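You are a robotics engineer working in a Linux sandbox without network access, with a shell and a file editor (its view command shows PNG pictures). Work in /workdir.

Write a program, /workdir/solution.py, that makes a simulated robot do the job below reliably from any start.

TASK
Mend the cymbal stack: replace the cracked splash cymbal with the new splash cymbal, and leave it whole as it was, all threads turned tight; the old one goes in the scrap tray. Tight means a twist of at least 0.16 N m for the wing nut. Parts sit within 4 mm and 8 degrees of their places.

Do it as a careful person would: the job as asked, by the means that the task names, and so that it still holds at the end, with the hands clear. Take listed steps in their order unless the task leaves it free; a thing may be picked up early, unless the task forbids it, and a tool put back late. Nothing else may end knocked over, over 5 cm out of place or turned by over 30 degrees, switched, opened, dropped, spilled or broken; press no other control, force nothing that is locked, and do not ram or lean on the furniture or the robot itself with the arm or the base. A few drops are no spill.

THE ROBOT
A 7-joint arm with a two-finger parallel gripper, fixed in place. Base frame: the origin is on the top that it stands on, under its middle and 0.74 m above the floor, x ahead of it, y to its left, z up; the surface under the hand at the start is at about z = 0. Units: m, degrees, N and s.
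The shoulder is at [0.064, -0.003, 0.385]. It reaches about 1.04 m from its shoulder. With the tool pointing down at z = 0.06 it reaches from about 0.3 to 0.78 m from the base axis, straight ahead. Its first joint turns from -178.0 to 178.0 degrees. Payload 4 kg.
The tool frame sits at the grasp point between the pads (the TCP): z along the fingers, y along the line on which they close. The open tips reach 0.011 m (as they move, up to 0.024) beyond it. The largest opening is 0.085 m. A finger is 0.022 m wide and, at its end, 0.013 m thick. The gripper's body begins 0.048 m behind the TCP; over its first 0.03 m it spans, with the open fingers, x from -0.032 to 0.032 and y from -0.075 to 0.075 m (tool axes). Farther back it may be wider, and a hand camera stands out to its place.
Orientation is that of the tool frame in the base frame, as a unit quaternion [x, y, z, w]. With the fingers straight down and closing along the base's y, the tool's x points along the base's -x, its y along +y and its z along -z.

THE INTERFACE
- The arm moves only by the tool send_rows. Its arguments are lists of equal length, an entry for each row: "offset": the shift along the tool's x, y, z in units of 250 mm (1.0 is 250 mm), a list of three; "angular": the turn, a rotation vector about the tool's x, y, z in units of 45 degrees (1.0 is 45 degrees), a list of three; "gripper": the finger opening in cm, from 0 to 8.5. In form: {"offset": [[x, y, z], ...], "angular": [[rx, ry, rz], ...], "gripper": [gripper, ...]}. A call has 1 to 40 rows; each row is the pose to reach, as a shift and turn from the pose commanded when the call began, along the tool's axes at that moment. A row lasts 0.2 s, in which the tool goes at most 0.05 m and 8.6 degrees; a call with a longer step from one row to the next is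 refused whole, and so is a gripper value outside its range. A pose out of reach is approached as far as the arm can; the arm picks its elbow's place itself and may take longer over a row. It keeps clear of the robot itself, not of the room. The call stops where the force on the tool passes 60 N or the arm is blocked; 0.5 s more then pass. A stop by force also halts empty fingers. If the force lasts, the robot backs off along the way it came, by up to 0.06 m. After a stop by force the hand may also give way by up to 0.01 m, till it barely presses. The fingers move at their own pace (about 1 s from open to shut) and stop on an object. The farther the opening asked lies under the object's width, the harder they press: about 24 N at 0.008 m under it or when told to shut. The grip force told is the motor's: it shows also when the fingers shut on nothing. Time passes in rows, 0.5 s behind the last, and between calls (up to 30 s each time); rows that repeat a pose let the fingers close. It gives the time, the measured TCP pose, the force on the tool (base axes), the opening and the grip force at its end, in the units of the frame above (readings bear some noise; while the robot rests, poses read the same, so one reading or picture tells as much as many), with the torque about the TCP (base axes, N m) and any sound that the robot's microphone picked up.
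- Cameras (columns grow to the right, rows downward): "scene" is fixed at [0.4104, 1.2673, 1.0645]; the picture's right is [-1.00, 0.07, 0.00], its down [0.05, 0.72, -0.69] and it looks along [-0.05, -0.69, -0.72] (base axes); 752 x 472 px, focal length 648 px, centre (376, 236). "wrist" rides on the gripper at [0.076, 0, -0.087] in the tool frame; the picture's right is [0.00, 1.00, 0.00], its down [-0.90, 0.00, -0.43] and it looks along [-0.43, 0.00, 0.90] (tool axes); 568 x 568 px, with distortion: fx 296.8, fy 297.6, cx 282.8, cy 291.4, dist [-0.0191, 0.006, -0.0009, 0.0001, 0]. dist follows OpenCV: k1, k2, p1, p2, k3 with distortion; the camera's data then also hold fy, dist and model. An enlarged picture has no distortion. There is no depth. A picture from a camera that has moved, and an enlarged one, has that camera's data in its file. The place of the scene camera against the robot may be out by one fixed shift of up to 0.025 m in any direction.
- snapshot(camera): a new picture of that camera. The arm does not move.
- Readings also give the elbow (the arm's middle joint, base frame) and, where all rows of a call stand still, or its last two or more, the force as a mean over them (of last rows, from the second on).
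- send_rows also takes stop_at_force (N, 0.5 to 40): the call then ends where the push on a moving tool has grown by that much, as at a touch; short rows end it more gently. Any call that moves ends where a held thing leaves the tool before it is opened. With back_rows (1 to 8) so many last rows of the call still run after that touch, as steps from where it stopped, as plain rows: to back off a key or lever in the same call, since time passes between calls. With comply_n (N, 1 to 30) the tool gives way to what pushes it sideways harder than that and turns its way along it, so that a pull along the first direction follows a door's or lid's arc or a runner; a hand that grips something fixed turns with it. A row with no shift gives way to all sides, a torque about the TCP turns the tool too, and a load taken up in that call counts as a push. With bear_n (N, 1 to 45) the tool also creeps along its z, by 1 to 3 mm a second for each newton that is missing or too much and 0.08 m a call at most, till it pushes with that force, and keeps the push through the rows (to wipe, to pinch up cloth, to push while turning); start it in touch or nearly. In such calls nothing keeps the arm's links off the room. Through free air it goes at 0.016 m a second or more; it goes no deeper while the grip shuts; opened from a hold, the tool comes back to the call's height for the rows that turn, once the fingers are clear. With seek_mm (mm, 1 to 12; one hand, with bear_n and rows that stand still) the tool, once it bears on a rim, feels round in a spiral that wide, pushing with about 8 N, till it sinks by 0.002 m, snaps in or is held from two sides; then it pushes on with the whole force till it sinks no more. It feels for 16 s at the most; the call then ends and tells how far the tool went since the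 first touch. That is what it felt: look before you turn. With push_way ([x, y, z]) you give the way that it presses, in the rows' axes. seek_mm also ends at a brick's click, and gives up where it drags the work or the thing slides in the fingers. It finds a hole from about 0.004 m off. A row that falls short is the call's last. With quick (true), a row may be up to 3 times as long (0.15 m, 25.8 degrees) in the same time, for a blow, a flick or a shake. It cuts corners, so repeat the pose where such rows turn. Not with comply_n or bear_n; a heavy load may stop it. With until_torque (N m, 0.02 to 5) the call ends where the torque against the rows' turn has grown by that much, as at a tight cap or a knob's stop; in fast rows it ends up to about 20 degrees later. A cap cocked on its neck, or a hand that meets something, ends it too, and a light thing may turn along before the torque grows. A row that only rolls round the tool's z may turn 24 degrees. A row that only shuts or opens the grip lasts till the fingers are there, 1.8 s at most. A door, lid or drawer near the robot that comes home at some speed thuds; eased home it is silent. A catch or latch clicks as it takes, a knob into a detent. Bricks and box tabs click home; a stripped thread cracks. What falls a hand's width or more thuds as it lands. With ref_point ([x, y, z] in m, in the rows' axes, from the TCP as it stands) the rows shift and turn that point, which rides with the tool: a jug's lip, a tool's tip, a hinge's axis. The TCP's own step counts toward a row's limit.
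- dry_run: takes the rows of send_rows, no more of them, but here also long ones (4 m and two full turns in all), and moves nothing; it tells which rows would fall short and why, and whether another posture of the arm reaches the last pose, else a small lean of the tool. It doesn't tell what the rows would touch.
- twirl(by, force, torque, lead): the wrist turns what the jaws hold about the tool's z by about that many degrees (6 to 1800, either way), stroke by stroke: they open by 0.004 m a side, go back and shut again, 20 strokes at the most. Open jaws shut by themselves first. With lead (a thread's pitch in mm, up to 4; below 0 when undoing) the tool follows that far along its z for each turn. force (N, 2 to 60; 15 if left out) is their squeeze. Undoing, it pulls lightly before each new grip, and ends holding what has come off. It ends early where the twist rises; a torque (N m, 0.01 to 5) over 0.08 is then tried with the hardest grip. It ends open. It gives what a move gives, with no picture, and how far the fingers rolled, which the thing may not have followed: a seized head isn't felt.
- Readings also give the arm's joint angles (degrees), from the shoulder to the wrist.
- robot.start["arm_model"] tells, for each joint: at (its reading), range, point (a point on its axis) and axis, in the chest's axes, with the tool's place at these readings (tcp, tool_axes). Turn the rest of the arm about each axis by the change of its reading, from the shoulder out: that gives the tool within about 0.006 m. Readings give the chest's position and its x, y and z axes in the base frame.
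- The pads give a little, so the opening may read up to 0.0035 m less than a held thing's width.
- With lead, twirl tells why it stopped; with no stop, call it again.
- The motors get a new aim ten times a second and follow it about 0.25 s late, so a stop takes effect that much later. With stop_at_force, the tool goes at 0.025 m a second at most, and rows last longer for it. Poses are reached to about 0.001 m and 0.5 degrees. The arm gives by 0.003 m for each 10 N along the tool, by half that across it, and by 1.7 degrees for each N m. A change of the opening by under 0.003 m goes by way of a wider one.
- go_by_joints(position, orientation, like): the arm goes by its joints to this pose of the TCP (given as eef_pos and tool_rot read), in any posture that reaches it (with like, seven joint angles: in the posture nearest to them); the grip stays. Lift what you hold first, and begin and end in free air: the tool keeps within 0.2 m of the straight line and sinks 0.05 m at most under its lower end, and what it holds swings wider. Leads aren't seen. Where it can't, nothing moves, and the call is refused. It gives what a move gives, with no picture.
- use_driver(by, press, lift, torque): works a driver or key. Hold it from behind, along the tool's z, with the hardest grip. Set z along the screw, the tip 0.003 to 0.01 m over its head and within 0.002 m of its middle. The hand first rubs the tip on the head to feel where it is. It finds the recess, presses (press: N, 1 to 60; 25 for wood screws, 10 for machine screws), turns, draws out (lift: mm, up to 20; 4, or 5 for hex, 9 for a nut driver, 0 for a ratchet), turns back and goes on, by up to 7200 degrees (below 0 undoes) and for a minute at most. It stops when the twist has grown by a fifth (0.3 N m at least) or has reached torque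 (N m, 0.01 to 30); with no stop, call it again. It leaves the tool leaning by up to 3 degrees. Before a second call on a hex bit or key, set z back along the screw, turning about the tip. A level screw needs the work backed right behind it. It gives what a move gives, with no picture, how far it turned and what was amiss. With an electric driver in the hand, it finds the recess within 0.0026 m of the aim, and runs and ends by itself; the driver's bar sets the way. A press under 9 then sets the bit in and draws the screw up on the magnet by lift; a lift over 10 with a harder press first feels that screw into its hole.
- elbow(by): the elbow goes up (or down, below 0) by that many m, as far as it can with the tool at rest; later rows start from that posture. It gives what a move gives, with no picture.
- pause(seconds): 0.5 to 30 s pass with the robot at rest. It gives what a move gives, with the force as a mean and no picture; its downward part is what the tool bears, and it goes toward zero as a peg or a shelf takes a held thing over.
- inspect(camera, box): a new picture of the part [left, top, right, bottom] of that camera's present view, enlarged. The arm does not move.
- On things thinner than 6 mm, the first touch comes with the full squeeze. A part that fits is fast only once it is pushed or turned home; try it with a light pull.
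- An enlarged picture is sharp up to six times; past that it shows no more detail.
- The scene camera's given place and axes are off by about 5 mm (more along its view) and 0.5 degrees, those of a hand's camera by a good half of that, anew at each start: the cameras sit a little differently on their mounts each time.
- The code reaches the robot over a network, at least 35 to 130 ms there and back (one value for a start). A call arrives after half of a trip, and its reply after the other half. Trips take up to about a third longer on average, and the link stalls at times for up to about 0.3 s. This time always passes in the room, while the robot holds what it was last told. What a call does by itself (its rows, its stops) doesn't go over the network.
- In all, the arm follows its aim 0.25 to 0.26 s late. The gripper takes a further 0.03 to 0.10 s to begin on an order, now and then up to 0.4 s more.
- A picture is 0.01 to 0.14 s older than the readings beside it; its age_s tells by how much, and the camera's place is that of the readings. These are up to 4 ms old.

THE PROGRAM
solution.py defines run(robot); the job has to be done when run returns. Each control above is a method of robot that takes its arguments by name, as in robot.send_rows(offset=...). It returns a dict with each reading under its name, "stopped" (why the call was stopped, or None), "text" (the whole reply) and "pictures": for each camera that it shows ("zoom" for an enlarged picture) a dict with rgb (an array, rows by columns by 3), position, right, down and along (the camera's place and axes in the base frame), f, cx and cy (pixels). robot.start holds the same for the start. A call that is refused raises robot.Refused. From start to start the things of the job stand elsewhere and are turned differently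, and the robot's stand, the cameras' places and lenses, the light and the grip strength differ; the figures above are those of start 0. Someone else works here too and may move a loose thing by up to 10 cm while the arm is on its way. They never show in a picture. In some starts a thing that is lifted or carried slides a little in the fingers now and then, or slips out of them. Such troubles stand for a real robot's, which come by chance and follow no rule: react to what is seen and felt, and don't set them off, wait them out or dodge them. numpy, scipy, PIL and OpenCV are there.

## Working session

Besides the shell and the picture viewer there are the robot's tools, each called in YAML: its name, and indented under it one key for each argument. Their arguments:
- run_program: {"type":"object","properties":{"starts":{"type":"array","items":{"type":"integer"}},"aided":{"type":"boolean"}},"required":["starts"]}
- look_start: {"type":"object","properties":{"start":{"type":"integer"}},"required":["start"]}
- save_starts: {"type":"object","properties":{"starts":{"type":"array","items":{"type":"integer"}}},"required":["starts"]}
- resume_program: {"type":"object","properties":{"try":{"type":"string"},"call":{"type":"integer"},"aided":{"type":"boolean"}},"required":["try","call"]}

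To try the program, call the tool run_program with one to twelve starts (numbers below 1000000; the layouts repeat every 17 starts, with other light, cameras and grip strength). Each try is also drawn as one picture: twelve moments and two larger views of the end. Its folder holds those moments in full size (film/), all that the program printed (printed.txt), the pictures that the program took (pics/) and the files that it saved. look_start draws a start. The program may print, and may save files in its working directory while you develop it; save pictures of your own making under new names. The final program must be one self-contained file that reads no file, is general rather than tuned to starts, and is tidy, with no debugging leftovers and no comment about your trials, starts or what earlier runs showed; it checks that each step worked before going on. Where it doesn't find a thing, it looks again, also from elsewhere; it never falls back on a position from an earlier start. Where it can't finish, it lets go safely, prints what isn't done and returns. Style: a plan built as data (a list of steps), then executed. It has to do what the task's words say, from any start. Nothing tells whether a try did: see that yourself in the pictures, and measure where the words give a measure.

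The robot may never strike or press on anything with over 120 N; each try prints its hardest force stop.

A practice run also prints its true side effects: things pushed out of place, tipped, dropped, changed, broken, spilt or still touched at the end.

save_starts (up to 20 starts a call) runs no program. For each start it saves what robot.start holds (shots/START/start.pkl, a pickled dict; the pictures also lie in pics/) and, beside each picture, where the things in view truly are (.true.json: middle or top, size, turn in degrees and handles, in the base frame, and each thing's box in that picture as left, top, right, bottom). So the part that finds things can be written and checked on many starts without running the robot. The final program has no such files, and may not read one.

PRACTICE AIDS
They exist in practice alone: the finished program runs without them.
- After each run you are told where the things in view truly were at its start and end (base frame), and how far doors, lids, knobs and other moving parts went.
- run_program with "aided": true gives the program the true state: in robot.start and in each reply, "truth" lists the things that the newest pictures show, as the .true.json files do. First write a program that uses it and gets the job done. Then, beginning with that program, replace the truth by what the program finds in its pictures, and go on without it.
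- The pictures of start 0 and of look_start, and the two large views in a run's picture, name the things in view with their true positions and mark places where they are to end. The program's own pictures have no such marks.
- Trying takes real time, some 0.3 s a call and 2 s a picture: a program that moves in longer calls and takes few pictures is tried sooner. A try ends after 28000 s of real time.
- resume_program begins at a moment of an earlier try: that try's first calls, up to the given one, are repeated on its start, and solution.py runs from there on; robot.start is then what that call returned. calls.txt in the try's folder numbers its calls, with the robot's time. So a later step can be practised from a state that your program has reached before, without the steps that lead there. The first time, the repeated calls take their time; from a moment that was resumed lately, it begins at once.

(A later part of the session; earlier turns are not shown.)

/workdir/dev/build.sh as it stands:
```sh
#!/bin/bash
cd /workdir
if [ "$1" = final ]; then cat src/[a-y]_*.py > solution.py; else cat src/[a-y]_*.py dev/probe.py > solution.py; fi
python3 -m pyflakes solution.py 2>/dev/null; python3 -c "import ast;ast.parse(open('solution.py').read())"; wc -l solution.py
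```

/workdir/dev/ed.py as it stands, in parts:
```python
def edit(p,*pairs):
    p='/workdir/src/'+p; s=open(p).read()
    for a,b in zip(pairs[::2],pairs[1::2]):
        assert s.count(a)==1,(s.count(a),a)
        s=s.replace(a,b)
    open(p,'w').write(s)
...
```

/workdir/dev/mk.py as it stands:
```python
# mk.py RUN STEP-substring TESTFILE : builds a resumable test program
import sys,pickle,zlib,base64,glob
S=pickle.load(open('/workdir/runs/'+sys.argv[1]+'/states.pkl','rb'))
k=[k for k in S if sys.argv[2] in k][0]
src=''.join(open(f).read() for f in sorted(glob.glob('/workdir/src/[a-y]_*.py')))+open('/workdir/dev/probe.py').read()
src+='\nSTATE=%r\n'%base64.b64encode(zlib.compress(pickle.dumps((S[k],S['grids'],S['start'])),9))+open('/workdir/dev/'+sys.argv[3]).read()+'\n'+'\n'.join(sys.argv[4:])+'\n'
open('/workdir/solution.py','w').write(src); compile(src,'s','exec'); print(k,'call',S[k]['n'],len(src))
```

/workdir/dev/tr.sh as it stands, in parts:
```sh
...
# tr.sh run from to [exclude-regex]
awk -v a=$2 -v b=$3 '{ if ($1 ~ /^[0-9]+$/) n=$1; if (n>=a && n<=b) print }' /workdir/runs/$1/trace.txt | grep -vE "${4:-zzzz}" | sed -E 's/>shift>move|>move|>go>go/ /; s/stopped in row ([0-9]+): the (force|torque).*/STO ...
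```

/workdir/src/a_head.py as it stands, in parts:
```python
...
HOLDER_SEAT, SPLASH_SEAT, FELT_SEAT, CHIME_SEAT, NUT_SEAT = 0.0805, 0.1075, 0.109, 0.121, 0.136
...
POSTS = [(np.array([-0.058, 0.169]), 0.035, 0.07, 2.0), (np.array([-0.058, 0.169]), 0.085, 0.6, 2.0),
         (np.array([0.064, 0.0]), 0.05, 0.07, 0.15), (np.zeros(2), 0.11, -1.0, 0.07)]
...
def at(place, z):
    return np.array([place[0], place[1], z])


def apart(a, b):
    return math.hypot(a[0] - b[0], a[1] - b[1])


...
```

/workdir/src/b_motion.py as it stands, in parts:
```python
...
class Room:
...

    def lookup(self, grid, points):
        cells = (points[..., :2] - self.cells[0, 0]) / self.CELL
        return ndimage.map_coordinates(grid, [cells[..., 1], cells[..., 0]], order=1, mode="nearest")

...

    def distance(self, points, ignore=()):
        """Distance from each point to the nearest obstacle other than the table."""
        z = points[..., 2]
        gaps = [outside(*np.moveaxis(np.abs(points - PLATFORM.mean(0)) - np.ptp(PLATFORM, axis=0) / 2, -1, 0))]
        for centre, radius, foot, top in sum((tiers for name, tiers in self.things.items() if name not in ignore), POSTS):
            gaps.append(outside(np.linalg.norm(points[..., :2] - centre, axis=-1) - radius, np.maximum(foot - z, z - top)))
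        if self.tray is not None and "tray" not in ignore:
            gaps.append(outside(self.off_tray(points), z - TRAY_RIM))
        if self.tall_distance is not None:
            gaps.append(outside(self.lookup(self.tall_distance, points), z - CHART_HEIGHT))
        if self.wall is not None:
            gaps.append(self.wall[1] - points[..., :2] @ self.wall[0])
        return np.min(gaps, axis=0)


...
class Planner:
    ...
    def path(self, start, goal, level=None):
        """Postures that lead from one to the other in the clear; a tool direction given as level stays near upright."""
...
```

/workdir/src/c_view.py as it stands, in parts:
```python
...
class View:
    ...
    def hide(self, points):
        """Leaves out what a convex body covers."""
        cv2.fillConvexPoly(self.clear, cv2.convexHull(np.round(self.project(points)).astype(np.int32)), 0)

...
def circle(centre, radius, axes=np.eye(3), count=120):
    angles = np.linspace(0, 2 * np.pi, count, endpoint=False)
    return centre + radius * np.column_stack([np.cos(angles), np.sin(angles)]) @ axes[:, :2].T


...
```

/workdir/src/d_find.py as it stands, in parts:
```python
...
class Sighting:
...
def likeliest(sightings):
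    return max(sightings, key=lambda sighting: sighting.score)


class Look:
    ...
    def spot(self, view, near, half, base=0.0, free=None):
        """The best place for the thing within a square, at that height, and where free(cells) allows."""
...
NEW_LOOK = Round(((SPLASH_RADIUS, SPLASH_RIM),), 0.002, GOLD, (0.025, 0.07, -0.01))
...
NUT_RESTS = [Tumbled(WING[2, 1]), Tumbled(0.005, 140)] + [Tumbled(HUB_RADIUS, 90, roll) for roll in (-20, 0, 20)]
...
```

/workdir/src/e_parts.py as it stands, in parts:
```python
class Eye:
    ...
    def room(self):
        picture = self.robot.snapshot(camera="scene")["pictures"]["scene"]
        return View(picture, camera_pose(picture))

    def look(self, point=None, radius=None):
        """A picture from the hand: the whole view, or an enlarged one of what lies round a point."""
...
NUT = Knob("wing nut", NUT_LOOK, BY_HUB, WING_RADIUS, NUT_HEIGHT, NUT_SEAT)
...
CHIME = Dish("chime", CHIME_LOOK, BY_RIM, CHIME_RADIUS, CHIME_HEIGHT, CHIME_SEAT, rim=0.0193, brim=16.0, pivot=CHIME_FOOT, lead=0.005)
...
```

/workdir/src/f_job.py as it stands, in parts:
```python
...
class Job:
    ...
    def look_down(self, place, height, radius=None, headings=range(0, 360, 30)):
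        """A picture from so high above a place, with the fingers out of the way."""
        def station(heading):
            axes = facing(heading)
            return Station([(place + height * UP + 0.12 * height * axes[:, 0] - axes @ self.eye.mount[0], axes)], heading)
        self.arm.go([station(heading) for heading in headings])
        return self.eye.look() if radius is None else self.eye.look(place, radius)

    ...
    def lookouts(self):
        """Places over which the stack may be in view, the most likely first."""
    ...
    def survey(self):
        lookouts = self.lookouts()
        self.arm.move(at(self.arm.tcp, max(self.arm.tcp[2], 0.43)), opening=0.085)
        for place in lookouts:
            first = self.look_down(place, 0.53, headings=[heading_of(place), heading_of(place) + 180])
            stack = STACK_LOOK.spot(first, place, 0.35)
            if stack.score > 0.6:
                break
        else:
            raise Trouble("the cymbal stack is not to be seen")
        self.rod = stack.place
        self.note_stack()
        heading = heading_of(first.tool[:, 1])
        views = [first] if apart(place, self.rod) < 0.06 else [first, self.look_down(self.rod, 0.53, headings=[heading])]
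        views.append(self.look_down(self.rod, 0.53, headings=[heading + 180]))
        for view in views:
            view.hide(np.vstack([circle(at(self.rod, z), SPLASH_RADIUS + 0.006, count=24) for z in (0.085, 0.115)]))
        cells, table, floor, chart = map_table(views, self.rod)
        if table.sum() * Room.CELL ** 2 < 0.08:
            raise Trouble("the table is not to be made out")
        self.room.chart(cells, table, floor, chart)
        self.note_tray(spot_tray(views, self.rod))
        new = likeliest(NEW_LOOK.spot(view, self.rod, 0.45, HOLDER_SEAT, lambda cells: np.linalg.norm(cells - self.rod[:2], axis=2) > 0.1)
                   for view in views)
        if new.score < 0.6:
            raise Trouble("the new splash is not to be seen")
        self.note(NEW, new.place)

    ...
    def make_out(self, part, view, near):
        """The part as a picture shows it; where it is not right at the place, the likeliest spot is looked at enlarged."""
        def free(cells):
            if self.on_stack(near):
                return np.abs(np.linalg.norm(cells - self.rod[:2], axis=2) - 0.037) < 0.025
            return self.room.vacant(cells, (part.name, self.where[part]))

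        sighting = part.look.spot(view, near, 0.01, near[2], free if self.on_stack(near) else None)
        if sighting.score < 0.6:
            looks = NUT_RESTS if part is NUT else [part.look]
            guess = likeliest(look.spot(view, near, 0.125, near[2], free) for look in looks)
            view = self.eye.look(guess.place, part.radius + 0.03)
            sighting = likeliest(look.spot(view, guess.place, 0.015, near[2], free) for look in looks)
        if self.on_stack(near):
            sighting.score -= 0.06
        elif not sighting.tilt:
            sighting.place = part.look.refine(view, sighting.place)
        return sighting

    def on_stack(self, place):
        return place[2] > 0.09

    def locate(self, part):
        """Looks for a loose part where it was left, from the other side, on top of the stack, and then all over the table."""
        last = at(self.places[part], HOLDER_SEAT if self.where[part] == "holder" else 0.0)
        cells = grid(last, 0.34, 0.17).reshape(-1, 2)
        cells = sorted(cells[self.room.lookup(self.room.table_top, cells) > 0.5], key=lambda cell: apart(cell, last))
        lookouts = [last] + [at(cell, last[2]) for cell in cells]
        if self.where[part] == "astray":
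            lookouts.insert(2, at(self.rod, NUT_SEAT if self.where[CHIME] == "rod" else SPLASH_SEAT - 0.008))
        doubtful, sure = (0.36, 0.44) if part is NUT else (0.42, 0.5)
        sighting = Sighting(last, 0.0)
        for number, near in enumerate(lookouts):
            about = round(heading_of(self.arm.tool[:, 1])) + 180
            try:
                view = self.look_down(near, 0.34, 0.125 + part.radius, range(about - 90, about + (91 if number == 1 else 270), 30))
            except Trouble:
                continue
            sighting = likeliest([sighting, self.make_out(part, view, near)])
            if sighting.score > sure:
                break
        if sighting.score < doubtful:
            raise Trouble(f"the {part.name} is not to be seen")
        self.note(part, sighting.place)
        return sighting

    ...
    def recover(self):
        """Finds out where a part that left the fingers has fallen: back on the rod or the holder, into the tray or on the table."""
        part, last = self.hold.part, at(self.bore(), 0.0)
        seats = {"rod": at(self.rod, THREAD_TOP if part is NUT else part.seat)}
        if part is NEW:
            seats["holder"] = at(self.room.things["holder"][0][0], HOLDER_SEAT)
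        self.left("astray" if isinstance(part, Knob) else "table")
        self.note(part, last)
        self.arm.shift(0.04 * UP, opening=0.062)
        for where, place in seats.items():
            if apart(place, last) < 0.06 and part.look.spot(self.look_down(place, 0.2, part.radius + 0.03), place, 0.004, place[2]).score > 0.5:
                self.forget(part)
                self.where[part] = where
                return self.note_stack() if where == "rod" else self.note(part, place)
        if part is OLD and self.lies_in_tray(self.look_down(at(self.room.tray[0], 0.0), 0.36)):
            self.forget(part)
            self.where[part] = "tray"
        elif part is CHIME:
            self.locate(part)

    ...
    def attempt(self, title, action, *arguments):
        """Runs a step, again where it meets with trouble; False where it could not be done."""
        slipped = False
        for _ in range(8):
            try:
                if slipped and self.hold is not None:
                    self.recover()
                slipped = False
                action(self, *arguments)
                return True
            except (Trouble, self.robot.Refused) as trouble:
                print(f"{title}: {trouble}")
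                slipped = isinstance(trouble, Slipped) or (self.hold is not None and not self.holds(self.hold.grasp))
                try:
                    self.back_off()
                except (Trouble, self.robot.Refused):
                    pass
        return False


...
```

```bash
cd /workdir && cat dev/ed.py && python3 - <<'E'
import sys; sys.path.insert(0,'dev')
from ed import *
edit('f_job.py',
'''        sighting = part.look.spot(view, near, 0.01, near[2], free if self.on_stack(near) else None)
        if sighting.score < 0.6:
            looks = NUT_RESTS if part is NUT else [part.look]
            guess = likeliest(look.spot(view, near, 0.125, near[2], free) for look in looks)
            view = self.eye.look(guess.place, part.radius + 0.03)
''','''        def sifted(view):
            return view if self.on_stack(near) else self.room.screen(view, (part.name, self.where[part]))

        sighting = part.look.spot(view, near, 0.01, near[2], free if self.on_stack(near) else None)
        if sighting.score < 0.6:
            looks, view = NUT_RESTS if part is NUT else [part.look], sifted(view)
            guess = likeliest(look.spot(view, near, 0.125, near[2], free) for look in looks)
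            view = sifted(self.eye.look(guess.place, part.radius + 0.03))
''',
'''        lookouts = [last] + [at(cell, last[2]) for cell in cells]
        if self.where[part] == "astray":
            lookouts.insert(2, at(self.rod, NUT_SEAT if self.where[CHIME] == "rod" else SPLASH_SEAT - 0.008))
        doubtful, sure = (0.36, 0.44) if part is NUT else (0.42, 0.5)
        sighting = Sighting(last, 0.0)
        for number, near in enumerate(lookouts):
''','''        lookouts = [(last, 0.34)] * 2 + [(at(cell, last[2]), 0.5 - last[2]) for cell in cells]
        if self.where[part] == "astray":
            lookouts.insert(2, (at(self.rod, NUT_SEAT if self.where[CHIME] == "rod" else SPLASH_SEAT - 0.008), 0.34))
        doubtful, sure = (0.39, 0.44) if part is NUT else (0.42, 0.5)
        sighting = Sighting(last, 0.0)
        for number, (near, height) in enumerate(lookouts):
''',
'''self.look_down(near, 0.34, 0.125 + part.radius,''','''self.look_down(near, height, 0.125 + part.radius,''',
'''            if apart(place, last) < 0.06 and part.look.spot(''','''            if apart(place, last) < 0.25 and part.look.spot(''',
'''        new = likeliest(NEW_LOOK.spot(view, self.rod, 0.45, HOLDER_SEAT, lambda cells: np.linalg.norm(cells - self.rod[:2], axis=2) > 0.1)
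                   for view in views)''','''        new = likeliest(NEW_LOOK.spot(view, self.rod, 0.45, HOLDER_SEAT, lambda cells: np.linalg.norm(cells - self.rod[:2], axis=2) > 0.1)
                        for view in views)''')
edit('b_motion.py',
'''    def distance(self, points, ignore=()):''','''    def screen(self, view, ignore):
        """The view without what the known things cover."""
        for centre, radius, foot, top in self.tiers(ignore):
            view.hide(np.vstack([circle(at(centre, z), radius + 0.002, count=24) for z in (foot, top)]))
        return view

    def distance(self, points, ignore=()):''',
'''in sum((tiers for name, tiers in self.things.items() if name not in ignore), POSTS):''','''in POSTS + self.tiers(ignore):''',
'''    def lookup(self, grid, points):''','''    def tiers(self, ignore):
        return [tier for name, tiers in self.things.items() if name not in ignore for tier in tiers]

    def lookup(self, grid, points):''')
E
python3 dev/mk.py 032_start63 "take off the chime" x4.py "N=7;SEED=5;PART=NUT;STOP=0"
```

```text
def edit(p,*pairs):
    p='/workdir/src/'+p; s=open(p).read()
    for a,b in zip(pairs[::2],pairs[1::2]):
        assert s.count(a)==1,(s.count(a),a)
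        s=s.replace(a,b)
    open(p,'w').write(s)
def between(p,a,b,new):
    p='/workdir/src/'+p; s=open(p).read()
    i=s.index(a); j=s.index(b,i); open(p,'w').write(s[:i]+new+s[j:])
take off the chime with the top felt call 107 133103
```

resume_program:
  try: "032_start63"
  call: 107
  aided: true

```text
start 63: the program ran to its end; ended at 1162 s after 353 calls; force stops 0; side effects: none; picture: runs/045_start63/film.png
truly, at the start (base frame, m): cymbal stand middle [0.396, 0.354, 0.075], turned -135.0 degrees; new splash cymbal middle [0.255, 0.2, 0.074], turned -112.0 degrees; cup chime middle [0.396, 0.353, 0.131], turned -135.0 degrees; cymbal felt middle [0.396, 0.353, 0.129], turned -135.0 degrees; wing nut middle [0.396, 0.354, 0.147], turned -135.0 degrees; cracked splash cymbal middle [0.396, 0.354, 0.101], turned -135.0 degrees; scrap tray top [0.664, 0.452, 0.004], turned -128.0 degrees
truly, at the end (base frame, m): cymbal stand middle [0.396, 0.353, 0.075], turned -135.0 degrees; new splash cymbal middle [0.255, 0.2, 0.074], turned -112.0 degrees; cup chime middle [0.397, 0.354, 0.131], turned -135.0 degrees; cymbal felt middle [0.396, 0.353, 0.129], turned -146.0 degrees; wing nut middle [0.627, 0.234, 0.01], turned -146.0 degrees; cracked splash cymbal middle [0.396, 0.354, 0.101], turned -135.0 degrees; scrap tray top [0.664, 0.452, 0.004], turned -128.0 degrees; scrap tray middle [0.664, 0.452, 0.013], turned -128.0 degrees; cymbal leaflet middle [0.387, -0.017, 0.133], turned -132.0 degrees; folded teal t-shirt middle [0.757, 0.439, -0.184], turned -134.0 degrees; folded teal t-shirt middle [0.766, 0.439, -0.204], turned -136.0 degrees; cymbal holder middle [0.255, 0.2, 0.046], turned -112.0 degrees; shirt board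 middle [0.764, 0.438, -0.217], turned -135.0 degrees; block board middle [0.594, 0.269, -0.35], turned -135.0 degrees; short block middle [0.594, 0.415, -0.333], turned -135.0 degrees
  seen t0 s0.82 r203 true t0 z0.012 off 1
park: the part left the fingers
drop at r175 z190: astray ['r168 z10 t90']
  seen t90 s0.53 r162 true t90 z0.01 off 6
park: the part left the fingers
drop at r231 z65: astray ['r196 z10 t90']
  seen t90 s0.50 r201 true t90 z0.01 off 7
park: anew
  seen t0 s0.58 r243 true t0 z0.012 off 0
  seen t0 s0.88 r191 true t0 z0.012 off 0
park: the part left the fingers
drop at r177 z192: astray ['r182 z10 t90']
  seen t90 s0.49 r186 true t90 z0.01 off 7
park: the part left the fingers
drop at r196 z26: astray ['r186 z12 t0']
  seen t0 s0.52 r186 true t0 z0.012 off 0
  seen t0 s0.74 r202 true t0 z0.012 off 0
park: the part left the fingers
drop at r140 z193: astray ['r32 z145 t137']
  seen t140 s0.46 r34 true t137 z0.145 off 4
park: the part left the fingers
drop at r29 z148: astray ['r26 z144 t91']
  seen t90 s0.44 r333 true t91 z0.144 off 358
park: no clear way for the arm
  seen t90 s0.40 r30 true t91 z0.144 off 7
park: anew
  seen t90 s0.49 r199 true t90 z0.01 off 7
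park: the part left the fingers
drop at r181 z27: astray ['r137 z10 t90']
  seen t90 s0.48 r131 true t90 z0.01 off 7
park: anew
  seen t90 s0.54 r257 true t90 z0.01 off 6
park: anew
  seen t90 s0.46 r265 true t90 z0.01 off 6
park: the fingers touched something on the way to the wing nut
```

```bash
cd /workdir && grep -v "^   spot" runs/045_start63/trace.txt | grep -B9 "left the fingers" | sed -E 's/attempt>carry>(get>)?//; s/, /,/g; s/ PIC([0-9]+) .*/ PIC\1/' | cut -c1-190 | grep -v locate | head -120
```

```text
7 232 attempt>get>take_knob>move [571.8,254.5,56.7] h-18 F[-0.3,-0.6,-0.5] T0.0 g36.5/0 
8 234 attempt>get>take_knob>move [572.5,253.2,27.6] h-18 F[0.0,-0.4,0.4] T0.03 g36.5/0 
9 235 attempt>get>take_knob>shut_on>grip>move [572.4,253.3,27.5] h-18 F[-0.0,0.2,0.3] T-0.02 g21.8/30 
10 237 attempt>get>take_knob>move [572.5,253.1,101.9] h-18 F[0.6,0.0,0.4] T0.01 g21.8/30 
11 239 go>go [572.7,253.2,220.3] h-18 F[-0.7,-1.2,-0.8] T0.01 g21.8/30 q[25,45,-3,74,2,61,44] dq0 
12 241 go>go [395.9,353.6,217.3] h0 F[0.0,-0.7,-1.2] T0.03 g21.8/29 q[45,36,-2,94,1,50,43] dq1 
   go cost 0.9 of 12 cpu 0.2
   INJECT park>go>go after 1 rows of 35 mm
14 245 park>go>go [556.8,285.4,218.0] h0 F[0.2,-0.2,0.1] T0.04 g0.0/24 q[28,45,-2,74,2,60,59] dq16 
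   TROUBLE ('the part left the fingers',)
--
   go cost 51.4 of 28 cpu 0.2
24 266 take_knob>move [531.6,256.2,72.9] h66 F[0.0,0.2,0.2] T0.0 g67.9/0 
25 268 take_knob>move [527.5,257.5,52.2] h66 F[-0.3,0.1,-0.7] T-0.02 g67.4/0 
26 270 take_knob>move [522.2,261.1,23.9] h66 F[-0.4,0.0,0.2] T-0.03 g67.4/0 
27 270 take_knob>settle>shift>move [521.9,259.9,23.7] h66 F[-0.3,-0.2,-0.1] T0.0 g68.1/0 
28 272 take_knob>shut_on>grip>move [522.1,260.0,24.0] h66 F[-0.2,0.1,0.2] T0.0 g48.7/29 
29 274 take_knob>move [531.4,255.4,73.3] h66 F[0.3,0.1,-0.3] T0.01 g48.7/30 
30 277 park>go>go [531.5,254.5,220.2] h66 F[0.9,0.6,-0.4] T0.0 g48.7/30 q[23,46,-1,73,-9,70,136] dq2 
31 292 park>go>go [580.8,229.1,95.9] h-143 F[0.2,-0.6,0.9] T0.02 g0.0/1 q[52,64,10,81,46,54,-134] dq25 stopped: the held thing left the tool; the commanded pose is now the measured one
   TROUBLE ('the part left the fingers',)
--
80 385 attempt>get>take_knob>settle>shift>move [571.2,278.5,27.0] h-42 F[0.3,0.1,0.4] T0.01 g36.3/0 
81 385 attempt>get>take_knob>settle>shift>move [572.0,278.3,27.3] h-42 F[-0.2,0.1,0.4] T-0.02 g36.3/0 
82 387 attempt>get>take_knob>shut_on>grip>move [571.6,278.4,27.1] h-42 F[0.1,-0.2,-0.0] T0.01 g22.0/30 
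83 389 attempt>get>take_knob>move [571.9,278.0,103.7] h-42 F[-0.1,0.1,0.0] T0.01 g22.0/30 
84 391 go>go [572.7,278.1,220.1] h-42 F[0.1,-0.4,-0.5] T0.0 g22.0/30 q[28,46,0,71,0,62,20] dq0 
85 392 go>go [395.6,353.9,217.0] h-30 F[-0.4,-0.1,-1.1] T0.0 g22.0/30 q[45,36,-2,94,1,51,12] dq1 
   go cost 0.9 of 12 cpu 0.3
   INJECT park>go>go after 1 rows of 35 mm
87 397 park>go>go [558.5,283.5,219.3] h-30 F[0.0,0.1,0.1] T-0.01 g0.0/24 q[29,45,-2,74,2,61,29] dq10 
   TROUBLE ('the part left the fingers',)
--
98 419 take_knob>move [578.5,289.3,69.5] h-42 F[0.0,-0.0,-0.1] T0.01 g68.1/0 
99 420 take_knob>move [573.0,283.4,53.3] h-42 F[-0.3,0.1,0.6] T0.04 g68.1/0 
100 423 take_knob>move [564.8,274.7,24.4] h-42 F[-0.1,0.0,0.7] T-0.02 g68.1/0 
101 423 take_knob>settle>shift>move [564.5,273.7,24.6] h-42 F[0.2,0.3,0.1] T-0.01 g68.1/0 
102 425 take_knob>shut_on>grip>move [564.8,273.9,25.0] h-42 F[0.0,0.0,0.3] T-0.05 g48.9/30 
103 427 take_knob>move [578.8,289.5,70.0] h-42 F[0.4,0.3,-0.6] T-0.03 g48.9/30 
104 438 park>go>go [544.7,252.5,81.7] h-177 F[-1.1,0.0,-0.6] T-0.05 g48.9/29 q[47,81,3,42,31,94,-140] dq3 
   go cost 5.1 of 240 cpu 0.7
105 440 park>sink>shift>move [545.6,252.6,48.4] h-177 F[-1.0,0.3,0.2] T0.0 g0.0/8 stopped in row 3: the held thing left the tool; the commanded pose is now the measured one
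   TROUBLE ('the part left the fingers',)
--
136 500 attempt>get>take_knob>move [571.9,253.6,56.2] h6 F[-0.1,-0.4,0.6] T0.0 g35.9/0 
137 502 attempt>get>take_knob>move [572.1,253.6,26.6] h6 F[-0.2,0.3,0.0] T0.01 g35.9/0 
138 504 attempt>get>take_knob>shut_on>grip>move [572.2,253.6,26.9] h6 F[0.2,-0.1,0.2] T0.01 g21.3/29 
139 506 attempt>get>take_knob>move [571.3,254.1,102.1] h6 F[1.0,0.0,-0.8] T0.04 g21.3/30 
140 508 go>go [571.8,254.7,220.5] h6 F[-0.2,0.2,-0.8] T-0.02 g21.3/30 q[25,45,-2,74,2,61,68] dq1 
141 509 go>go [395.4,353.9,217.2] h30 F[-0.1,0.0,0.4] T0.01 g21.3/30 q[44,36,-3,94,3,51,72] dq3 
   go cost 0.9 of 12 cpu 0.3
   INJECT park>go>go after 0 rows of 35 mm
143 513 park>go>go [524.6,297.4,219.5] h30 F[-0.2,-0.2,-0.0] T0.0 g0.0/23 q[31,43,-3,79,2,58,86] dq19 
   TROUBLE ('the part left the fingers',)
--
158 560 take_knob>go>go [427.3,367.1,233.3] h-114 F[-0.8,-0.1,-0.3] T-0.02 g62.1/0 q[46,38,1,86,-1,57,-68] dq1 
   go cost 68.7 of 4 cpu 0.0
159 561 take_knob>move [427.3,367.0,233.3] h-114 F[-0.1,0.0,-0.0] T0.0 g68.3/0 
160 563 take_knob>move [427.3,366.3,189.5] h-114 F[-0.2,-0.1,-0.2] T0.01 g68.3/0 
161 566 take_knob>move [427.2,366.6,158.3] h-114 F[0.0,-0.5,0.1] T0.02 g68.3/0 
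162 566 take_knob>settle>shift>move [427.4,366.7,158.4] h-114 F[-0.3,0.5,0.5] T-0.02 g68.3/0 
163 568 take_knob>shut_on>grip>move [427.7,368.2,158.8] h-114 F[1.2,1.2,0.8] T-0.03 g48.2/30 
164 569 take_knob>move [427.4,367.1,176.9] h-114 F[0.4,0.8,3.1] T0.01 g0.0/7 stopped in row 4: the held thing left the tool; the commanded pose is now the measured one
   TROUBLE ('the part left the fingers',)
--
   go cost 32.8 of 28 cpu 0.2
301 1026 take_knob>move [580.5,266.7,72.9] h-126 F[-0.0,-0.0,-0.2] T-0.04 g68.7/0 
302 1027 take_knob>move [577.1,269.2,52.5] h-126 F[0.0,0.4,-1.3] T0.01 g68.7/0 
303 1029 take_knob>move [571.6,272.9,24.0] h-126 F[-0.1,-0.3,0.5] T0.0 g68.7/0 
304 1030 take_knob>settle>shift>move [572.8,273.3,24.2] h-126 F[0.2,-0.3,0.7] T0.0 g68.7/0 
305 1031 take_knob>settle>shift>move [572.3,273.0,24.1] h-126 F[-0.1,0.2,-0.2] T-0.02 g68.7/0 
306 1032 take_knob>shut_on>grip>move [572.3,272.9,24.4] h-126 F[0.1,-0.0,0.1] T-0.01 g48.9/29 
307 1034 take_knob>move [580.7,266.7,73.9] h-126 F[0.5,-0.2,-0.2] T0.02 g48.9/30 
308 1039 park>go>go [536.3,263.8,51.9] h-159 F[0.3,0.0,0.5] T0.02 g0.8/2 q[49,66,8,73,26,57,-131] dq36 stopped: the held thing left the tool; the commanded pose is now the measured one
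   TROUBLE ('the part left the fingers',)
```

```bash
cd /workdir && sed -i 's/        for _ in range(8):\n            try:/X/' src/f_job.py && python3 - <<'E'
import sys; sys.path.insert(0,'dev')
from ed import *
edit('f_job.py','''        slipped = False
        for _ in range(8):''','''        slipped = False
        for _ in range(12):''')
E
dev/build.sh; cat dev/sum.py
```

```text
1897 solution.py
import sys,glob,re,collections
import numpy as np
for f in sorted(glob.glob('/workdir/runs/'+sys.argv[1])):
    try: L=open(f+'/trace.txt').read().split('\n')
    except Exception: print(f,'no trace'); continue
    out=[]; probes=0; seats=0; tw=[]; fmax=(0,''); extra=collections.Counter(); tare=[]; strokes=0; zend=0
    def flush():
        global probes,seats
        if probes or seats: out.append(f'p{probes}s{seats}')
        probes=seats=0
    for l in L:
        if l.startswith('   sight'):
            m=re.search(r'sight ([a-z ]*) (None.*|\[.*\])',l); 
            if m.group(1)[-5:]!='chime' or not probes or 1: out.append(m.group(1).split()[-1][:2]+m.group(2).replace(' ',''))
        elif 'TROUBLE' in l: flush(); out.append('!'+l[13:50].strip("',)"))
        elif 'Traceback' in l or 'REFUSED' in l: out.append(l[:90])
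        m=re.match(r'(\d+) (\d+) (\S+) \[(.*?)\] h\S+ F\[(.*?)\] T(\S+) g(\S+)(.*)',l)
        if not m: continue
        who=m.group(3); F=np.array(eval(m.group(5))); 
        if np.hypot(*F[:2])>fmax[0]: fmax=(np.hypot(*F[:2]),m.group(1)+who.split('>')[1])
        if 'thread>lift' in who: probes+=1
        if re.search(r'seat>shift',who): seats+=1
        if 'leave_rim' in who or 'stack>grip' in who or 'start_thread' in who: flush()
        if 'nip_up>twist' in who: tw.append(float(m.group(6))); zend=eval(m.group(4))[2]
        if 'set_nut_on>twist' in who: tare.append(float(m.group(6)))
        for x in m.group(8).split('|'):
            if re.search('leant|heard|sound|thud|crack\\b|click|hardest|left the',x) and 'PIC' not in x: extra[re.sub(r'\d+','#',x.strip())[:45]]+=1
    print(f[-11:],' '.join(out),f'| tw {np.mean(tw[-4:]):.2f} z{zend}' if tw else '',f'lat {fmax[0]:.0f}@{fmax[1]}',dict(extra) or '')
```

run_program:
  starts: [75,76,77,78,79,80,81,82,83,84,85,86]
  aided: true

```text
start 75: the program ran to its end; ended at 768 s after 413 calls; force stops 0; side effects: none; picture: runs/046_start75/film.png
truly, at the start (base frame, m): cymbal stand middle [0.354, -0.325, 0.075], turned 135.0 degrees; new splash cymbal middle [0.181, -0.215, 0.074], turned 157.0 degrees; cup chime middle [0.354, -0.325, 0.131], turned 135.0 degrees; cymbal felt middle [0.354, -0.325, 0.129], turned 135.0 degrees; wing nut middle [0.354, -0.325, 0.147], turned 135.0 degrees; cracked splash cymbal middle [0.354, -0.325, 0.101], turned 135.0 degrees; scrap tray top [0.456, -0.58, 0.004], turned 126.0 degrees; cymbal leaflet middle [-0.035, -0.302, 0.133], turned 134.0 degrees; cymbal holder middle [0.181, -0.215, 0.046], turned 157.0 degrees
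truly, at the end (base frame, m): cymbal stand middle [0.353, -0.325, 0.075], turned 135.0 degrees; new splash cymbal middle [0.354, -0.324, 0.101], turned -172.0 degrees; cup chime middle [0.354, -0.324, 0.131], turned 130.0 degrees; cymbal felt middle [0.353, -0.325, 0.129], turned 131.0 degrees; wing nut middle [0.353, -0.325, 0.147], turned -168.0 degrees; cracked splash cymbal middle [0.455, -0.597, 0.013], turned 165.0 degrees; scrap tray top [0.456, -0.58, 0.004], turned 126.0 degrees; cymbal holder middle [0.181, -0.215, 0.046], turned 157.0 degrees; scrap tray middle [0.456, -0.58, 0.013], turned 126.0 degrees
Done.

start 76: the program ran to its end; ended at 683 s after 348 calls; force stops 0; side effects: none; picture: runs/046_start76/film.png
truly, at the start (base frame, m): cymbal stand middle [0.53, 0.02, 0.075], turned 180.0 degrees; new splash cymbal middle [0.309, 0.043, 0.074], turned -178.0 degrees; cymbal felt middle [0.53, 0.02, 0.115], turned -180.0 degrees; cup chime middle [0.53, 0.02, 0.131], turned -180.0 degrees; cymbal felt middle [0.53, 0.02, 0.129], turned 180.0 degrees; wing nut middle [0.53, 0.02, 0.147], turned 180.0 degrees; cracked splash cymbal middle [0.53, 0.02, 0.101], turned -180.0 degrees; scrap tray top [0.785, -0.118, 0.004], turned -176.0 degrees; cymbal leaflet middle [0.298, -0.225, 0.133], turned 180.0 degrees; cymbal holder middle [0.309, 0.043, 0.046], turned -178.0 degrees
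truly, at the end (base frame, m): cymbal stand middle [0.53, 0.02, 0.075], turned 180.0 degrees; new splash cymbal middle [0.529, 0.02, 0.101], turned -148.0 degrees; cup chime middle [0.53, 0.021, 0.131], turned -174.0 degrees; cymbal felt middle [0.53, 0.02, 0.129], turned -174.0 degrees; wing nut middle [0.53, 0.02, 0.147], turned -177.0 degrees; cracked splash cymbal middle [0.795, -0.134, 0.013], turned -168.0 degrees; scrap tray top [0.785, -0.118, 0.004], turned -176.0 degrees; cymbal holder middle [0.309, 0.043, 0.046], turned -178.0 degrees; scrap tray middle [0.785, -0.118, 0.013], turned -176.0 degrees; cymbal leaflet middle [0.298, -0.225, 0.133], turned 180.0 degrees
Done.

start 77: the program ran to its end; ended at 2564 s after 1650 calls; force stops 0; side effects: none; picture: runs/046_start77/film.png
truly, at the start (base frame, m): cymbal stand middle [0.361, 0.389, 0.075], turned -135.0 degrees; new splash cymbal middle [0.191, 0.284, 0.074], turned -157.0 degrees; cup chime middle [0.361, 0.389, 0.131], turned -135.0 degrees; cymbal felt middle [0.361, 0.389, 0.129], turned -135.0 degrees; wing nut middle [0.361, 0.389, 0.147], turned -135.0 degrees; cracked splash cymbal middle [0.361, 0.389, 0.101], turned -135.0 degrees; scrap tray top [0.636, 0.474, 0.004], turned -125.0 degrees; cymbal holder middle [0.191, 0.284, 0.046], turned -157.0 degrees
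truly, at the end (base frame, m): cymbal stand middle [0.361, 0.389, 0.075], turned -135.0 degrees; new splash cymbal middle [0.36, 0.389, 0.101], turned -129.0 degrees; cymbal felt middle [0.361, 0.389, 0.115], turned 167.0 degrees; cup chime middle [0.438, 0.565, 0.01], turned -122.0 degrees; cymbal felt middle [0.469, 0.551, 0.022], turned -91.0 degrees; wing nut middle [0.561, 0.314, 0.012], turned 155.0 degrees; cracked splash cymbal middle [0.649, 0.474, 0.013], turned -119.0 degrees; scrap tray top [0.636, 0.474, 0.004], turned -125.0 degrees; scrap tray middle [0.636, 0.474, 0.013], turned -125.0 degrees
take off the chime with the top felt: the part left the fingers
put the chime back with the top felt: the chime does not go over the rod
put the chime back with the top felt: the chime does not go over the rod
put the chime back with the top felt: the chime does not go over the rod
put the chime back with the top felt: the chime does not go over the rod
put the chime back with the top felt: the chime does not go over the rod
put the chime back with the top felt: the chime does not go over the rod
put the chime back with the top felt: the chime does not go over the rod
put the chime back with the top felt: the chime does not go over the rod
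put the chime back with the top felt: the chime does not go over the rod
put the chime back with the top felt: the chime does not go over the rod
put the chime back with the top felt: the chime does not go over the rod
put the chime back with the top felt: the chime does not go over the rod
Not done: put the chime back with the top felt; set the wing nut on the rod; start it on its thread; turn the wing nut tight; see that the stack is whole

start 78: the program ran to its end; ended at 687 s after 338 calls; force stops 0; side effects: none; picture: runs/046_start78/film.png
truly, at the start (base frame, m): cymbal stand middle [0.12, 0.47, 0.075], turned 90.0 degrees; new splash cymbal middle [0.124, 0.703, 0.074], turned 74.0 degrees; cup chime middle [0.12, 0.47, 0.131], turned 90.0 degrees; cymbal felt middle [0.12, 0.47, 0.129], turned 90.0 degrees; wing nut middle [0.12, 0.47, 0.147], turned 90.0 degrees; cracked splash cymbal middle [0.12, 0.47, 0.101], turned 90.0 degrees; scrap tray top [0.03, 0.24, 0.004], turned 90.0 degrees
truly, at the end (base frame, m): cymbal stand middle [0.12, 0.47, 0.075], turned 90.0 degrees; new splash cymbal middle [0.121, 0.47, 0.101], turned 76.0 degrees; cup chime middle [0.12, 0.469, 0.131], turned 107.0 degrees; cymbal felt middle [0.12, 0.47, 0.129], turned 107.0 degrees; wing nut middle [0.12, 0.47, 0.147], turned -67.0 degrees; cracked splash cymbal middle [0.016, 0.248, 0.013], turned 141.0 degrees; scrap tray top [0.03, 0.24, 0.004], turned 90.0 degrees; scrap tray middle [0.03, 0.24, 0.013], turned 90.0 degrees; cymbal holder middle [0.124, 0.703, 0.046], turned 74.0 degrees
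Done.

start 79: the program ran to its end; ended at 749 s after 391 calls; force stops 0; side effects: none; picture: runs/046_start79/film.png
truly, at the start (base frame, m): cymbal stand middle [0.318, -0.36, 0.075], turned 135.0 degrees; new splash cymbal middle [0.184, -0.219, 0.074], turned 137.0 degrees; cup chime middle [0.318, -0.361, 0.131], turned 135.0 degrees; cymbal felt middle [0.318, -0.361, 0.129], turned 135.0 degrees; wing nut middle [0.318, -0.36, 0.147], turned 135.0 degrees; cracked splash cymbal middle [0.318, -0.36, 0.101], turned 135.0 degrees; scrap tray top [0.41, -0.632, 0.004], turned 140.0 degrees; cymbal leaflet middle [-0.012, -0.347, 0.133], turned 141.0 degrees
truly, at the end (base frame, m): cymbal stand middle [0.318, -0.36, 0.075], turned 135.0 degrees; new splash cymbal middle [0.318, -0.361, 0.101], turned 161.0 degrees; cup chime middle [0.319, -0.361, 0.131], turned 164.0 degrees; cymbal felt middle [0.318, -0.361, 0.129], turned 164.0 degrees; wing nut middle [0.318, -0.36, 0.147], turned -118.0 degrees; cracked splash cymbal middle [0.4, -0.644, 0.013], turned 130.0 degrees; scrap tray top [0.41, -0.632, 0.004], turned 140.0 degrees; cymbal holder middle [0.184, -0.219, 0.046], turned 137.0 degrees; cymbal leaflet middle [-0.012, -0.347, 0.133], turned 141.0 degrees; scrap tray middle [0.41, -0.632, 0.013], turned 140.0 degrees
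Done.

start 80: the program ran to its end; ended at 723 s after 384 calls; force stops 0; side effects: none; picture: runs/046_start80/film.png
truly, at the start (base frame, m): cymbal stand middle [0.396, 0.354, 0.075], turned -135.0 degrees; new splash cymbal middle [0.255, 0.2, 0.074], turned -112.0 degrees; cup chime middle [0.396, 0.353, 0.131], turned -135.0 degrees; cymbal felt middle [0.396, 0.353, 0.129], turned -135.0 degrees; wing nut middle [0.396, 0.354, 0.147], turned -135.0 degrees; cracked splash cymbal middle [0.396, 0.354, 0.101], turned -135.0 degrees; scrap tray top [0.664, 0.452, 0.004], turned -128.0 degrees; cymbal holder middle [0.255, 0.2, 0.046], turned -112.0 degrees
truly, at the end (base frame, m): cymbal stand middle [0.396, 0.354, 0.075], turned -135.0 degrees; new splash cymbal middle [0.395, 0.354, 0.101], turned -78.0 degrees; cup chime middle [0.395, 0.354, 0.131], turned -135.0 degrees; cymbal felt middle [0.396, 0.353, 0.129], turned -135.0 degrees; wing nut middle [0.396, 0.354, 0.147], turned -78.0 degrees; cracked splash cymbal middle [0.679, 0.451, 0.013], turned -127.0 degrees; scrap tray top [0.664, 0.452, 0.004], turned -128.0 degrees; cymbal holder middle [0.255, 0.2, 0.046], turned -111.0 degrees; scrap tray middle [0.664, 0.452, 0.013], turned -128.0 degrees; cymbal leaflet middle [0.387, -0.017, 0.133], turned -132.0 degrees
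Done.

start 81: the program ran to its end; ended at 696 s after 372 calls; force stops 0; side effects: none; picture: runs/046_start81/film.png
truly, at the start (base frame, m): cymbal stand middle [0.361, 0.389, 0.075], turned -135.0 degrees; new splash cymbal middle [0.223, 0.189, 0.074], turned -136.0 degrees; cup chime middle [0.361, 0.389, 0.131], turned -135.0 degrees; cymbal felt middle [0.361, 0.389, 0.129], turned -135.0 degrees; wing nut middle [0.361, 0.389, 0.147], turned -135.0 degrees; cracked splash cymbal middle [0.361, 0.389, 0.101], turned -135.0 degrees; scrap tray top [0.631, 0.504, 0.004], turned -144.0 degrees; cymbal leaflet middle [0.345, 0.008, 0.133], turned -132.0 degrees
truly, at the end (base frame, m): cymbal stand middle [0.361, 0.389, 0.075], turned -135.0 degrees; new splash cymbal middle [0.36, 0.39, 0.101], turned -100.0 degrees; cup chime middle [0.36, 0.389, 0.131], turned -137.0 degrees; cymbal felt middle [0.361, 0.389, 0.129], turned -137.0 degrees; wing nut middle [0.361, 0.389, 0.147], turned -100.0 degrees; cracked splash cymbal middle [0.647, 0.503, 0.013], turned -116.0 degrees; scrap tray top [0.631, 0.504, 0.004], turned -144.0 degrees; cymbal holder middle [0.223, 0.189, 0.046], turned -136.0 degrees; scrap tray middle [0.631, 0.504, 0.013], turned -144.0 degrees
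Done.

start 82: the program ran to its end; ended at 694 s after 363 calls; force stops 0; side effects: none; picture: runs/046_start82/film.png
truly, at the start (base frame, m): cymbal stand middle [0.325, 0.353, 0.075], turned -135.0 degrees; new splash cymbal middle [0.218, 0.183, 0.074], turned -136.0 degrees; cup chime middle [0.325, 0.353, 0.131], turned -135.0 degrees; cymbal felt middle [0.325, 0.353, 0.129], turned -135.0 degrees; wing nut middle [0.325, 0.353, 0.147], turned -135.0 degrees; cracked splash cymbal middle [0.325, 0.354, 0.101], turned -135.0 degrees; scrap tray top [0.604, 0.42, 0.004], turned -133.0 degrees
truly, at the end (base frame, m): cymbal stand middle [0.325, 0.353, 0.075], turned -135.0 degrees; new splash cymbal middle [0.325, 0.354, 0.101], turned -104.0 degrees; cup chime middle [0.325, 0.353, 0.131], turned -131.0 degrees; cymbal felt middle [0.326, 0.353, 0.129], turned -131.0 degrees; wing nut middle [0.325, 0.353, 0.147], turned -101.0 degrees; cracked splash cymbal middle [0.62, 0.419, 0.013], turned -119.0 degrees; scrap tray top [0.604, 0.42, 0.004], turned -133.0 degrees; cymbal holder middle [0.218, 0.183, 0.046], turned -136.0 degrees; cymbal leaflet middle [0.334, -0.004, 0.133], turned -134.0 degrees; scrap tray middle [0.604, 0.42, 0.013], turned -133.0 degrees
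put the new splash on the rod: the new splash may no longer be where it was
Done.

start 83: the program ran to its end; ended at 671 s after 318 calls; force stops 0; side effects: none; picture: runs/046_start83/film.png
truly, at the start (base frame, m): cymbal stand middle [0.361, 0.318, 0.075], turned -135.0 degrees; new splash cymbal middle [0.213, 0.187, 0.074], turned -115.0 degrees; cymbal felt middle [0.361, 0.318, 0.115], turned -135.0 degrees; cup chime middle [0.361, 0.318, 0.131], turned -135.0 degrees; cymbal felt middle [0.361, 0.318, 0.129], turned -135.0 degrees; wing nut middle [0.361, 0.318, 0.147], turned -135.0 degrees; cracked splash cymbal middle [0.361, 0.318, 0.101], turned -135.0 degrees; scrap tray top [0.622, 0.406, 0.004], turned -135.0 degrees
truly, at the end (base frame, m): cymbal stand middle [0.361, 0.318, 0.075], turned -135.0 degrees; new splash cymbal middle [0.36, 0.319, 0.101], turned -73.0 degrees; cymbal felt middle [0.361, 0.318, 0.115], turned 136.0 degrees; cup chime middle [0.36, 0.318, 0.131], turned -139.0 degrees; cymbal felt middle [0.361, 0.318, 0.129], turned -139.0 degrees; wing nut middle [0.361, 0.318, 0.147], turned -130.0 degrees; cracked splash cymbal middle [0.639, 0.402, 0.013], turned -115.0 degrees; scrap tray top [0.622, 0.406, 0.004], turned -135.0 degrees; cymbal holder middle [0.213, 0.187, 0.046], turned -115.0 degrees; scrap tray middle [0.622, 0.406, 0.013], turned -135.0 degrees; cymbal leaflet middle [0.373, -0.018, 0.133], turned -136.0 degrees
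Done.

start 84: the program ran to its end; ended at 645 s after 318 calls; force stops 0; side effects: none; picture: runs/046_start84/film.png
truly, at the start (base frame, m): cymbal stand middle [0.361, 0.318, 0.075], turned -135.0 degrees; new splash cymbal middle [0.245, 0.161, 0.074], turned -152.0 degrees; cymbal felt middle [0.361, 0.318, 0.115], turned -135.0 degrees; cup chime middle [0.361, 0.318, 0.131], turned -135.0 degrees; cymbal felt middle [0.361, 0.318, 0.129], turned -135.0 degrees; wing nut middle [0.361, 0.318, 0.147], turned -135.0 degrees; cracked splash cymbal middle [0.361, 0.318, 0.101], turned -135.0 degrees; scrap tray top [0.614, 0.415, 0.004], turned -131.0 degrees; cymbal leaflet middle [0.33, -0.078, 0.133], turned -137.0 degrees; cymbal holder middle [0.245, 0.161, 0.046], turned -152.0 degrees
truly, at the end (base frame, m): cymbal stand middle [0.36, 0.318, 0.075], turned -135.0 degrees; new splash cymbal middle [0.361, 0.318, 0.101], turned -114.0 degrees; cymbal felt middle [0.361, 0.318, 0.115], turned -136.0 degrees; cup chime middle [0.36, 0.318, 0.131], turned -128.0 degrees; cymbal felt middle [0.361, 0.318, 0.129], turned -127.0 degrees; wing nut middle [0.36, 0.318, 0.147], turned -57.0 degrees; cracked splash cymbal middle [0.631, 0.409, 0.013], turned -118.0 degrees; scrap tray top [0.614, 0.415, 0.004], turned -131.0 degrees; cymbal holder middle [0.245, 0.161, 0.046], turned -152.0 degrees; scrap tray middle [0.614, 0.415, 0.013], turned -131.0 degrees
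Done.

start 85: the program ran to its end; ended at 666 s after 357 calls; force stops 0; side effects: none; picture: runs/046_start85/film.png
truly, at the start (base frame, m): cymbal stand middle [0.361, 0.389, 0.075], turned -135.0 degrees; new splash cymbal middle [0.248, 0.198, 0.074], turned -150.0 degrees; cup chime middle [0.361, 0.389, 0.131], turned -135.0 degrees; cymbal felt middle [0.361, 0.389, 0.129], turned -135.0 degrees; wing nut middle [0.361, 0.389, 0.147], turned -135.0 degrees; cracked splash cymbal middle [0.361, 0.389, 0.101], turned -135.0 degrees; scrap tray top [0.601, 0.491, 0.004], turned -138.0 degrees; cymbal leaflet middle [0.339, 0.0, 0.133], turned -135.0 degrees; cymbal holder middle [0.248, 0.198, 0.046], turned -150.0 degrees
truly, at the end (base frame, m): cymbal stand middle [0.361, 0.389, 0.075], turned -135.0 degrees; new splash cymbal middle [0.36, 0.388, 0.101], turned -119.0 degrees; cup chime middle [0.359, 0.389, 0.131], turned -134.0 degrees; cymbal felt middle [0.361, 0.388, 0.129], turned -134.0 degrees; wing nut middle [0.361, 0.389, 0.147], turned -101.0 degrees; cracked splash cymbal middle [0.613, 0.489, 0.013], turned -126.0 degrees; scrap tray top [0.601, 0.491, 0.004], turned -138.0 degrees; cymbal holder middle [0.248, 0.198, 0.046], turned -150.0 degrees; scrap tray middle [0.601, 0.491, 0.013], turned -138.0 degrees
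Done.

start 86: the program ran to its end; ended at 671 s after 348 calls; force stops 0; side effects: none; picture: runs/046_start86/film.png
truly, at the start (base frame, m): cymbal stand middle [0.389, -0.36, 0.075], turned 135.0 degrees; new splash cymbal middle [0.251, -0.172, 0.074], turned 130.0 degrees; cup chime middle [0.389, -0.361, 0.131], turned 135.0 degrees; cymbal felt middle [0.389, -0.361, 0.129], turned 135.0 degrees; wing nut middle [0.389, -0.36, 0.147], turned 135.0 degrees; cracked splash cymbal middle [0.389, -0.36, 0.101], turned 135.0 degrees; scrap tray top [0.488, -0.587, 0.004], turned 135.0 degrees; cymbal leaflet middle [0.018, -0.349, 0.133], turned 133.0 degrees; cymbal holder middle [0.251, -0.172, 0.046], turned 130.0 degrees
truly, at the end (base frame, m): cymbal stand middle [0.389, -0.36, 0.075], turned 135.0 degrees; new splash cymbal middle [0.389, -0.36, 0.101], turned 162.0 degrees; cup chime middle [0.39, -0.359, 0.131], turned 127.0 degrees; cymbal felt middle [0.389, -0.36, 0.129], turned 126.0 degrees; wing nut middle [0.389, -0.36, 0.147], turned -150.0 degrees; cracked splash cymbal middle [0.485, -0.604, 0.013], turned 153.0 degrees; scrap tray top [0.488, -0.587, 0.004], turned 135.0 degrees; cymbal holder middle [0.251, -0.172, 0.046], turned 130.0 degrees; scrap tray middle [0.488, -0.587, 0.013], turned 135.0 degrees; cymbal leaflet middle [0.018, -0.349, 0.133], turned 133.0 degrees
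Done.
```

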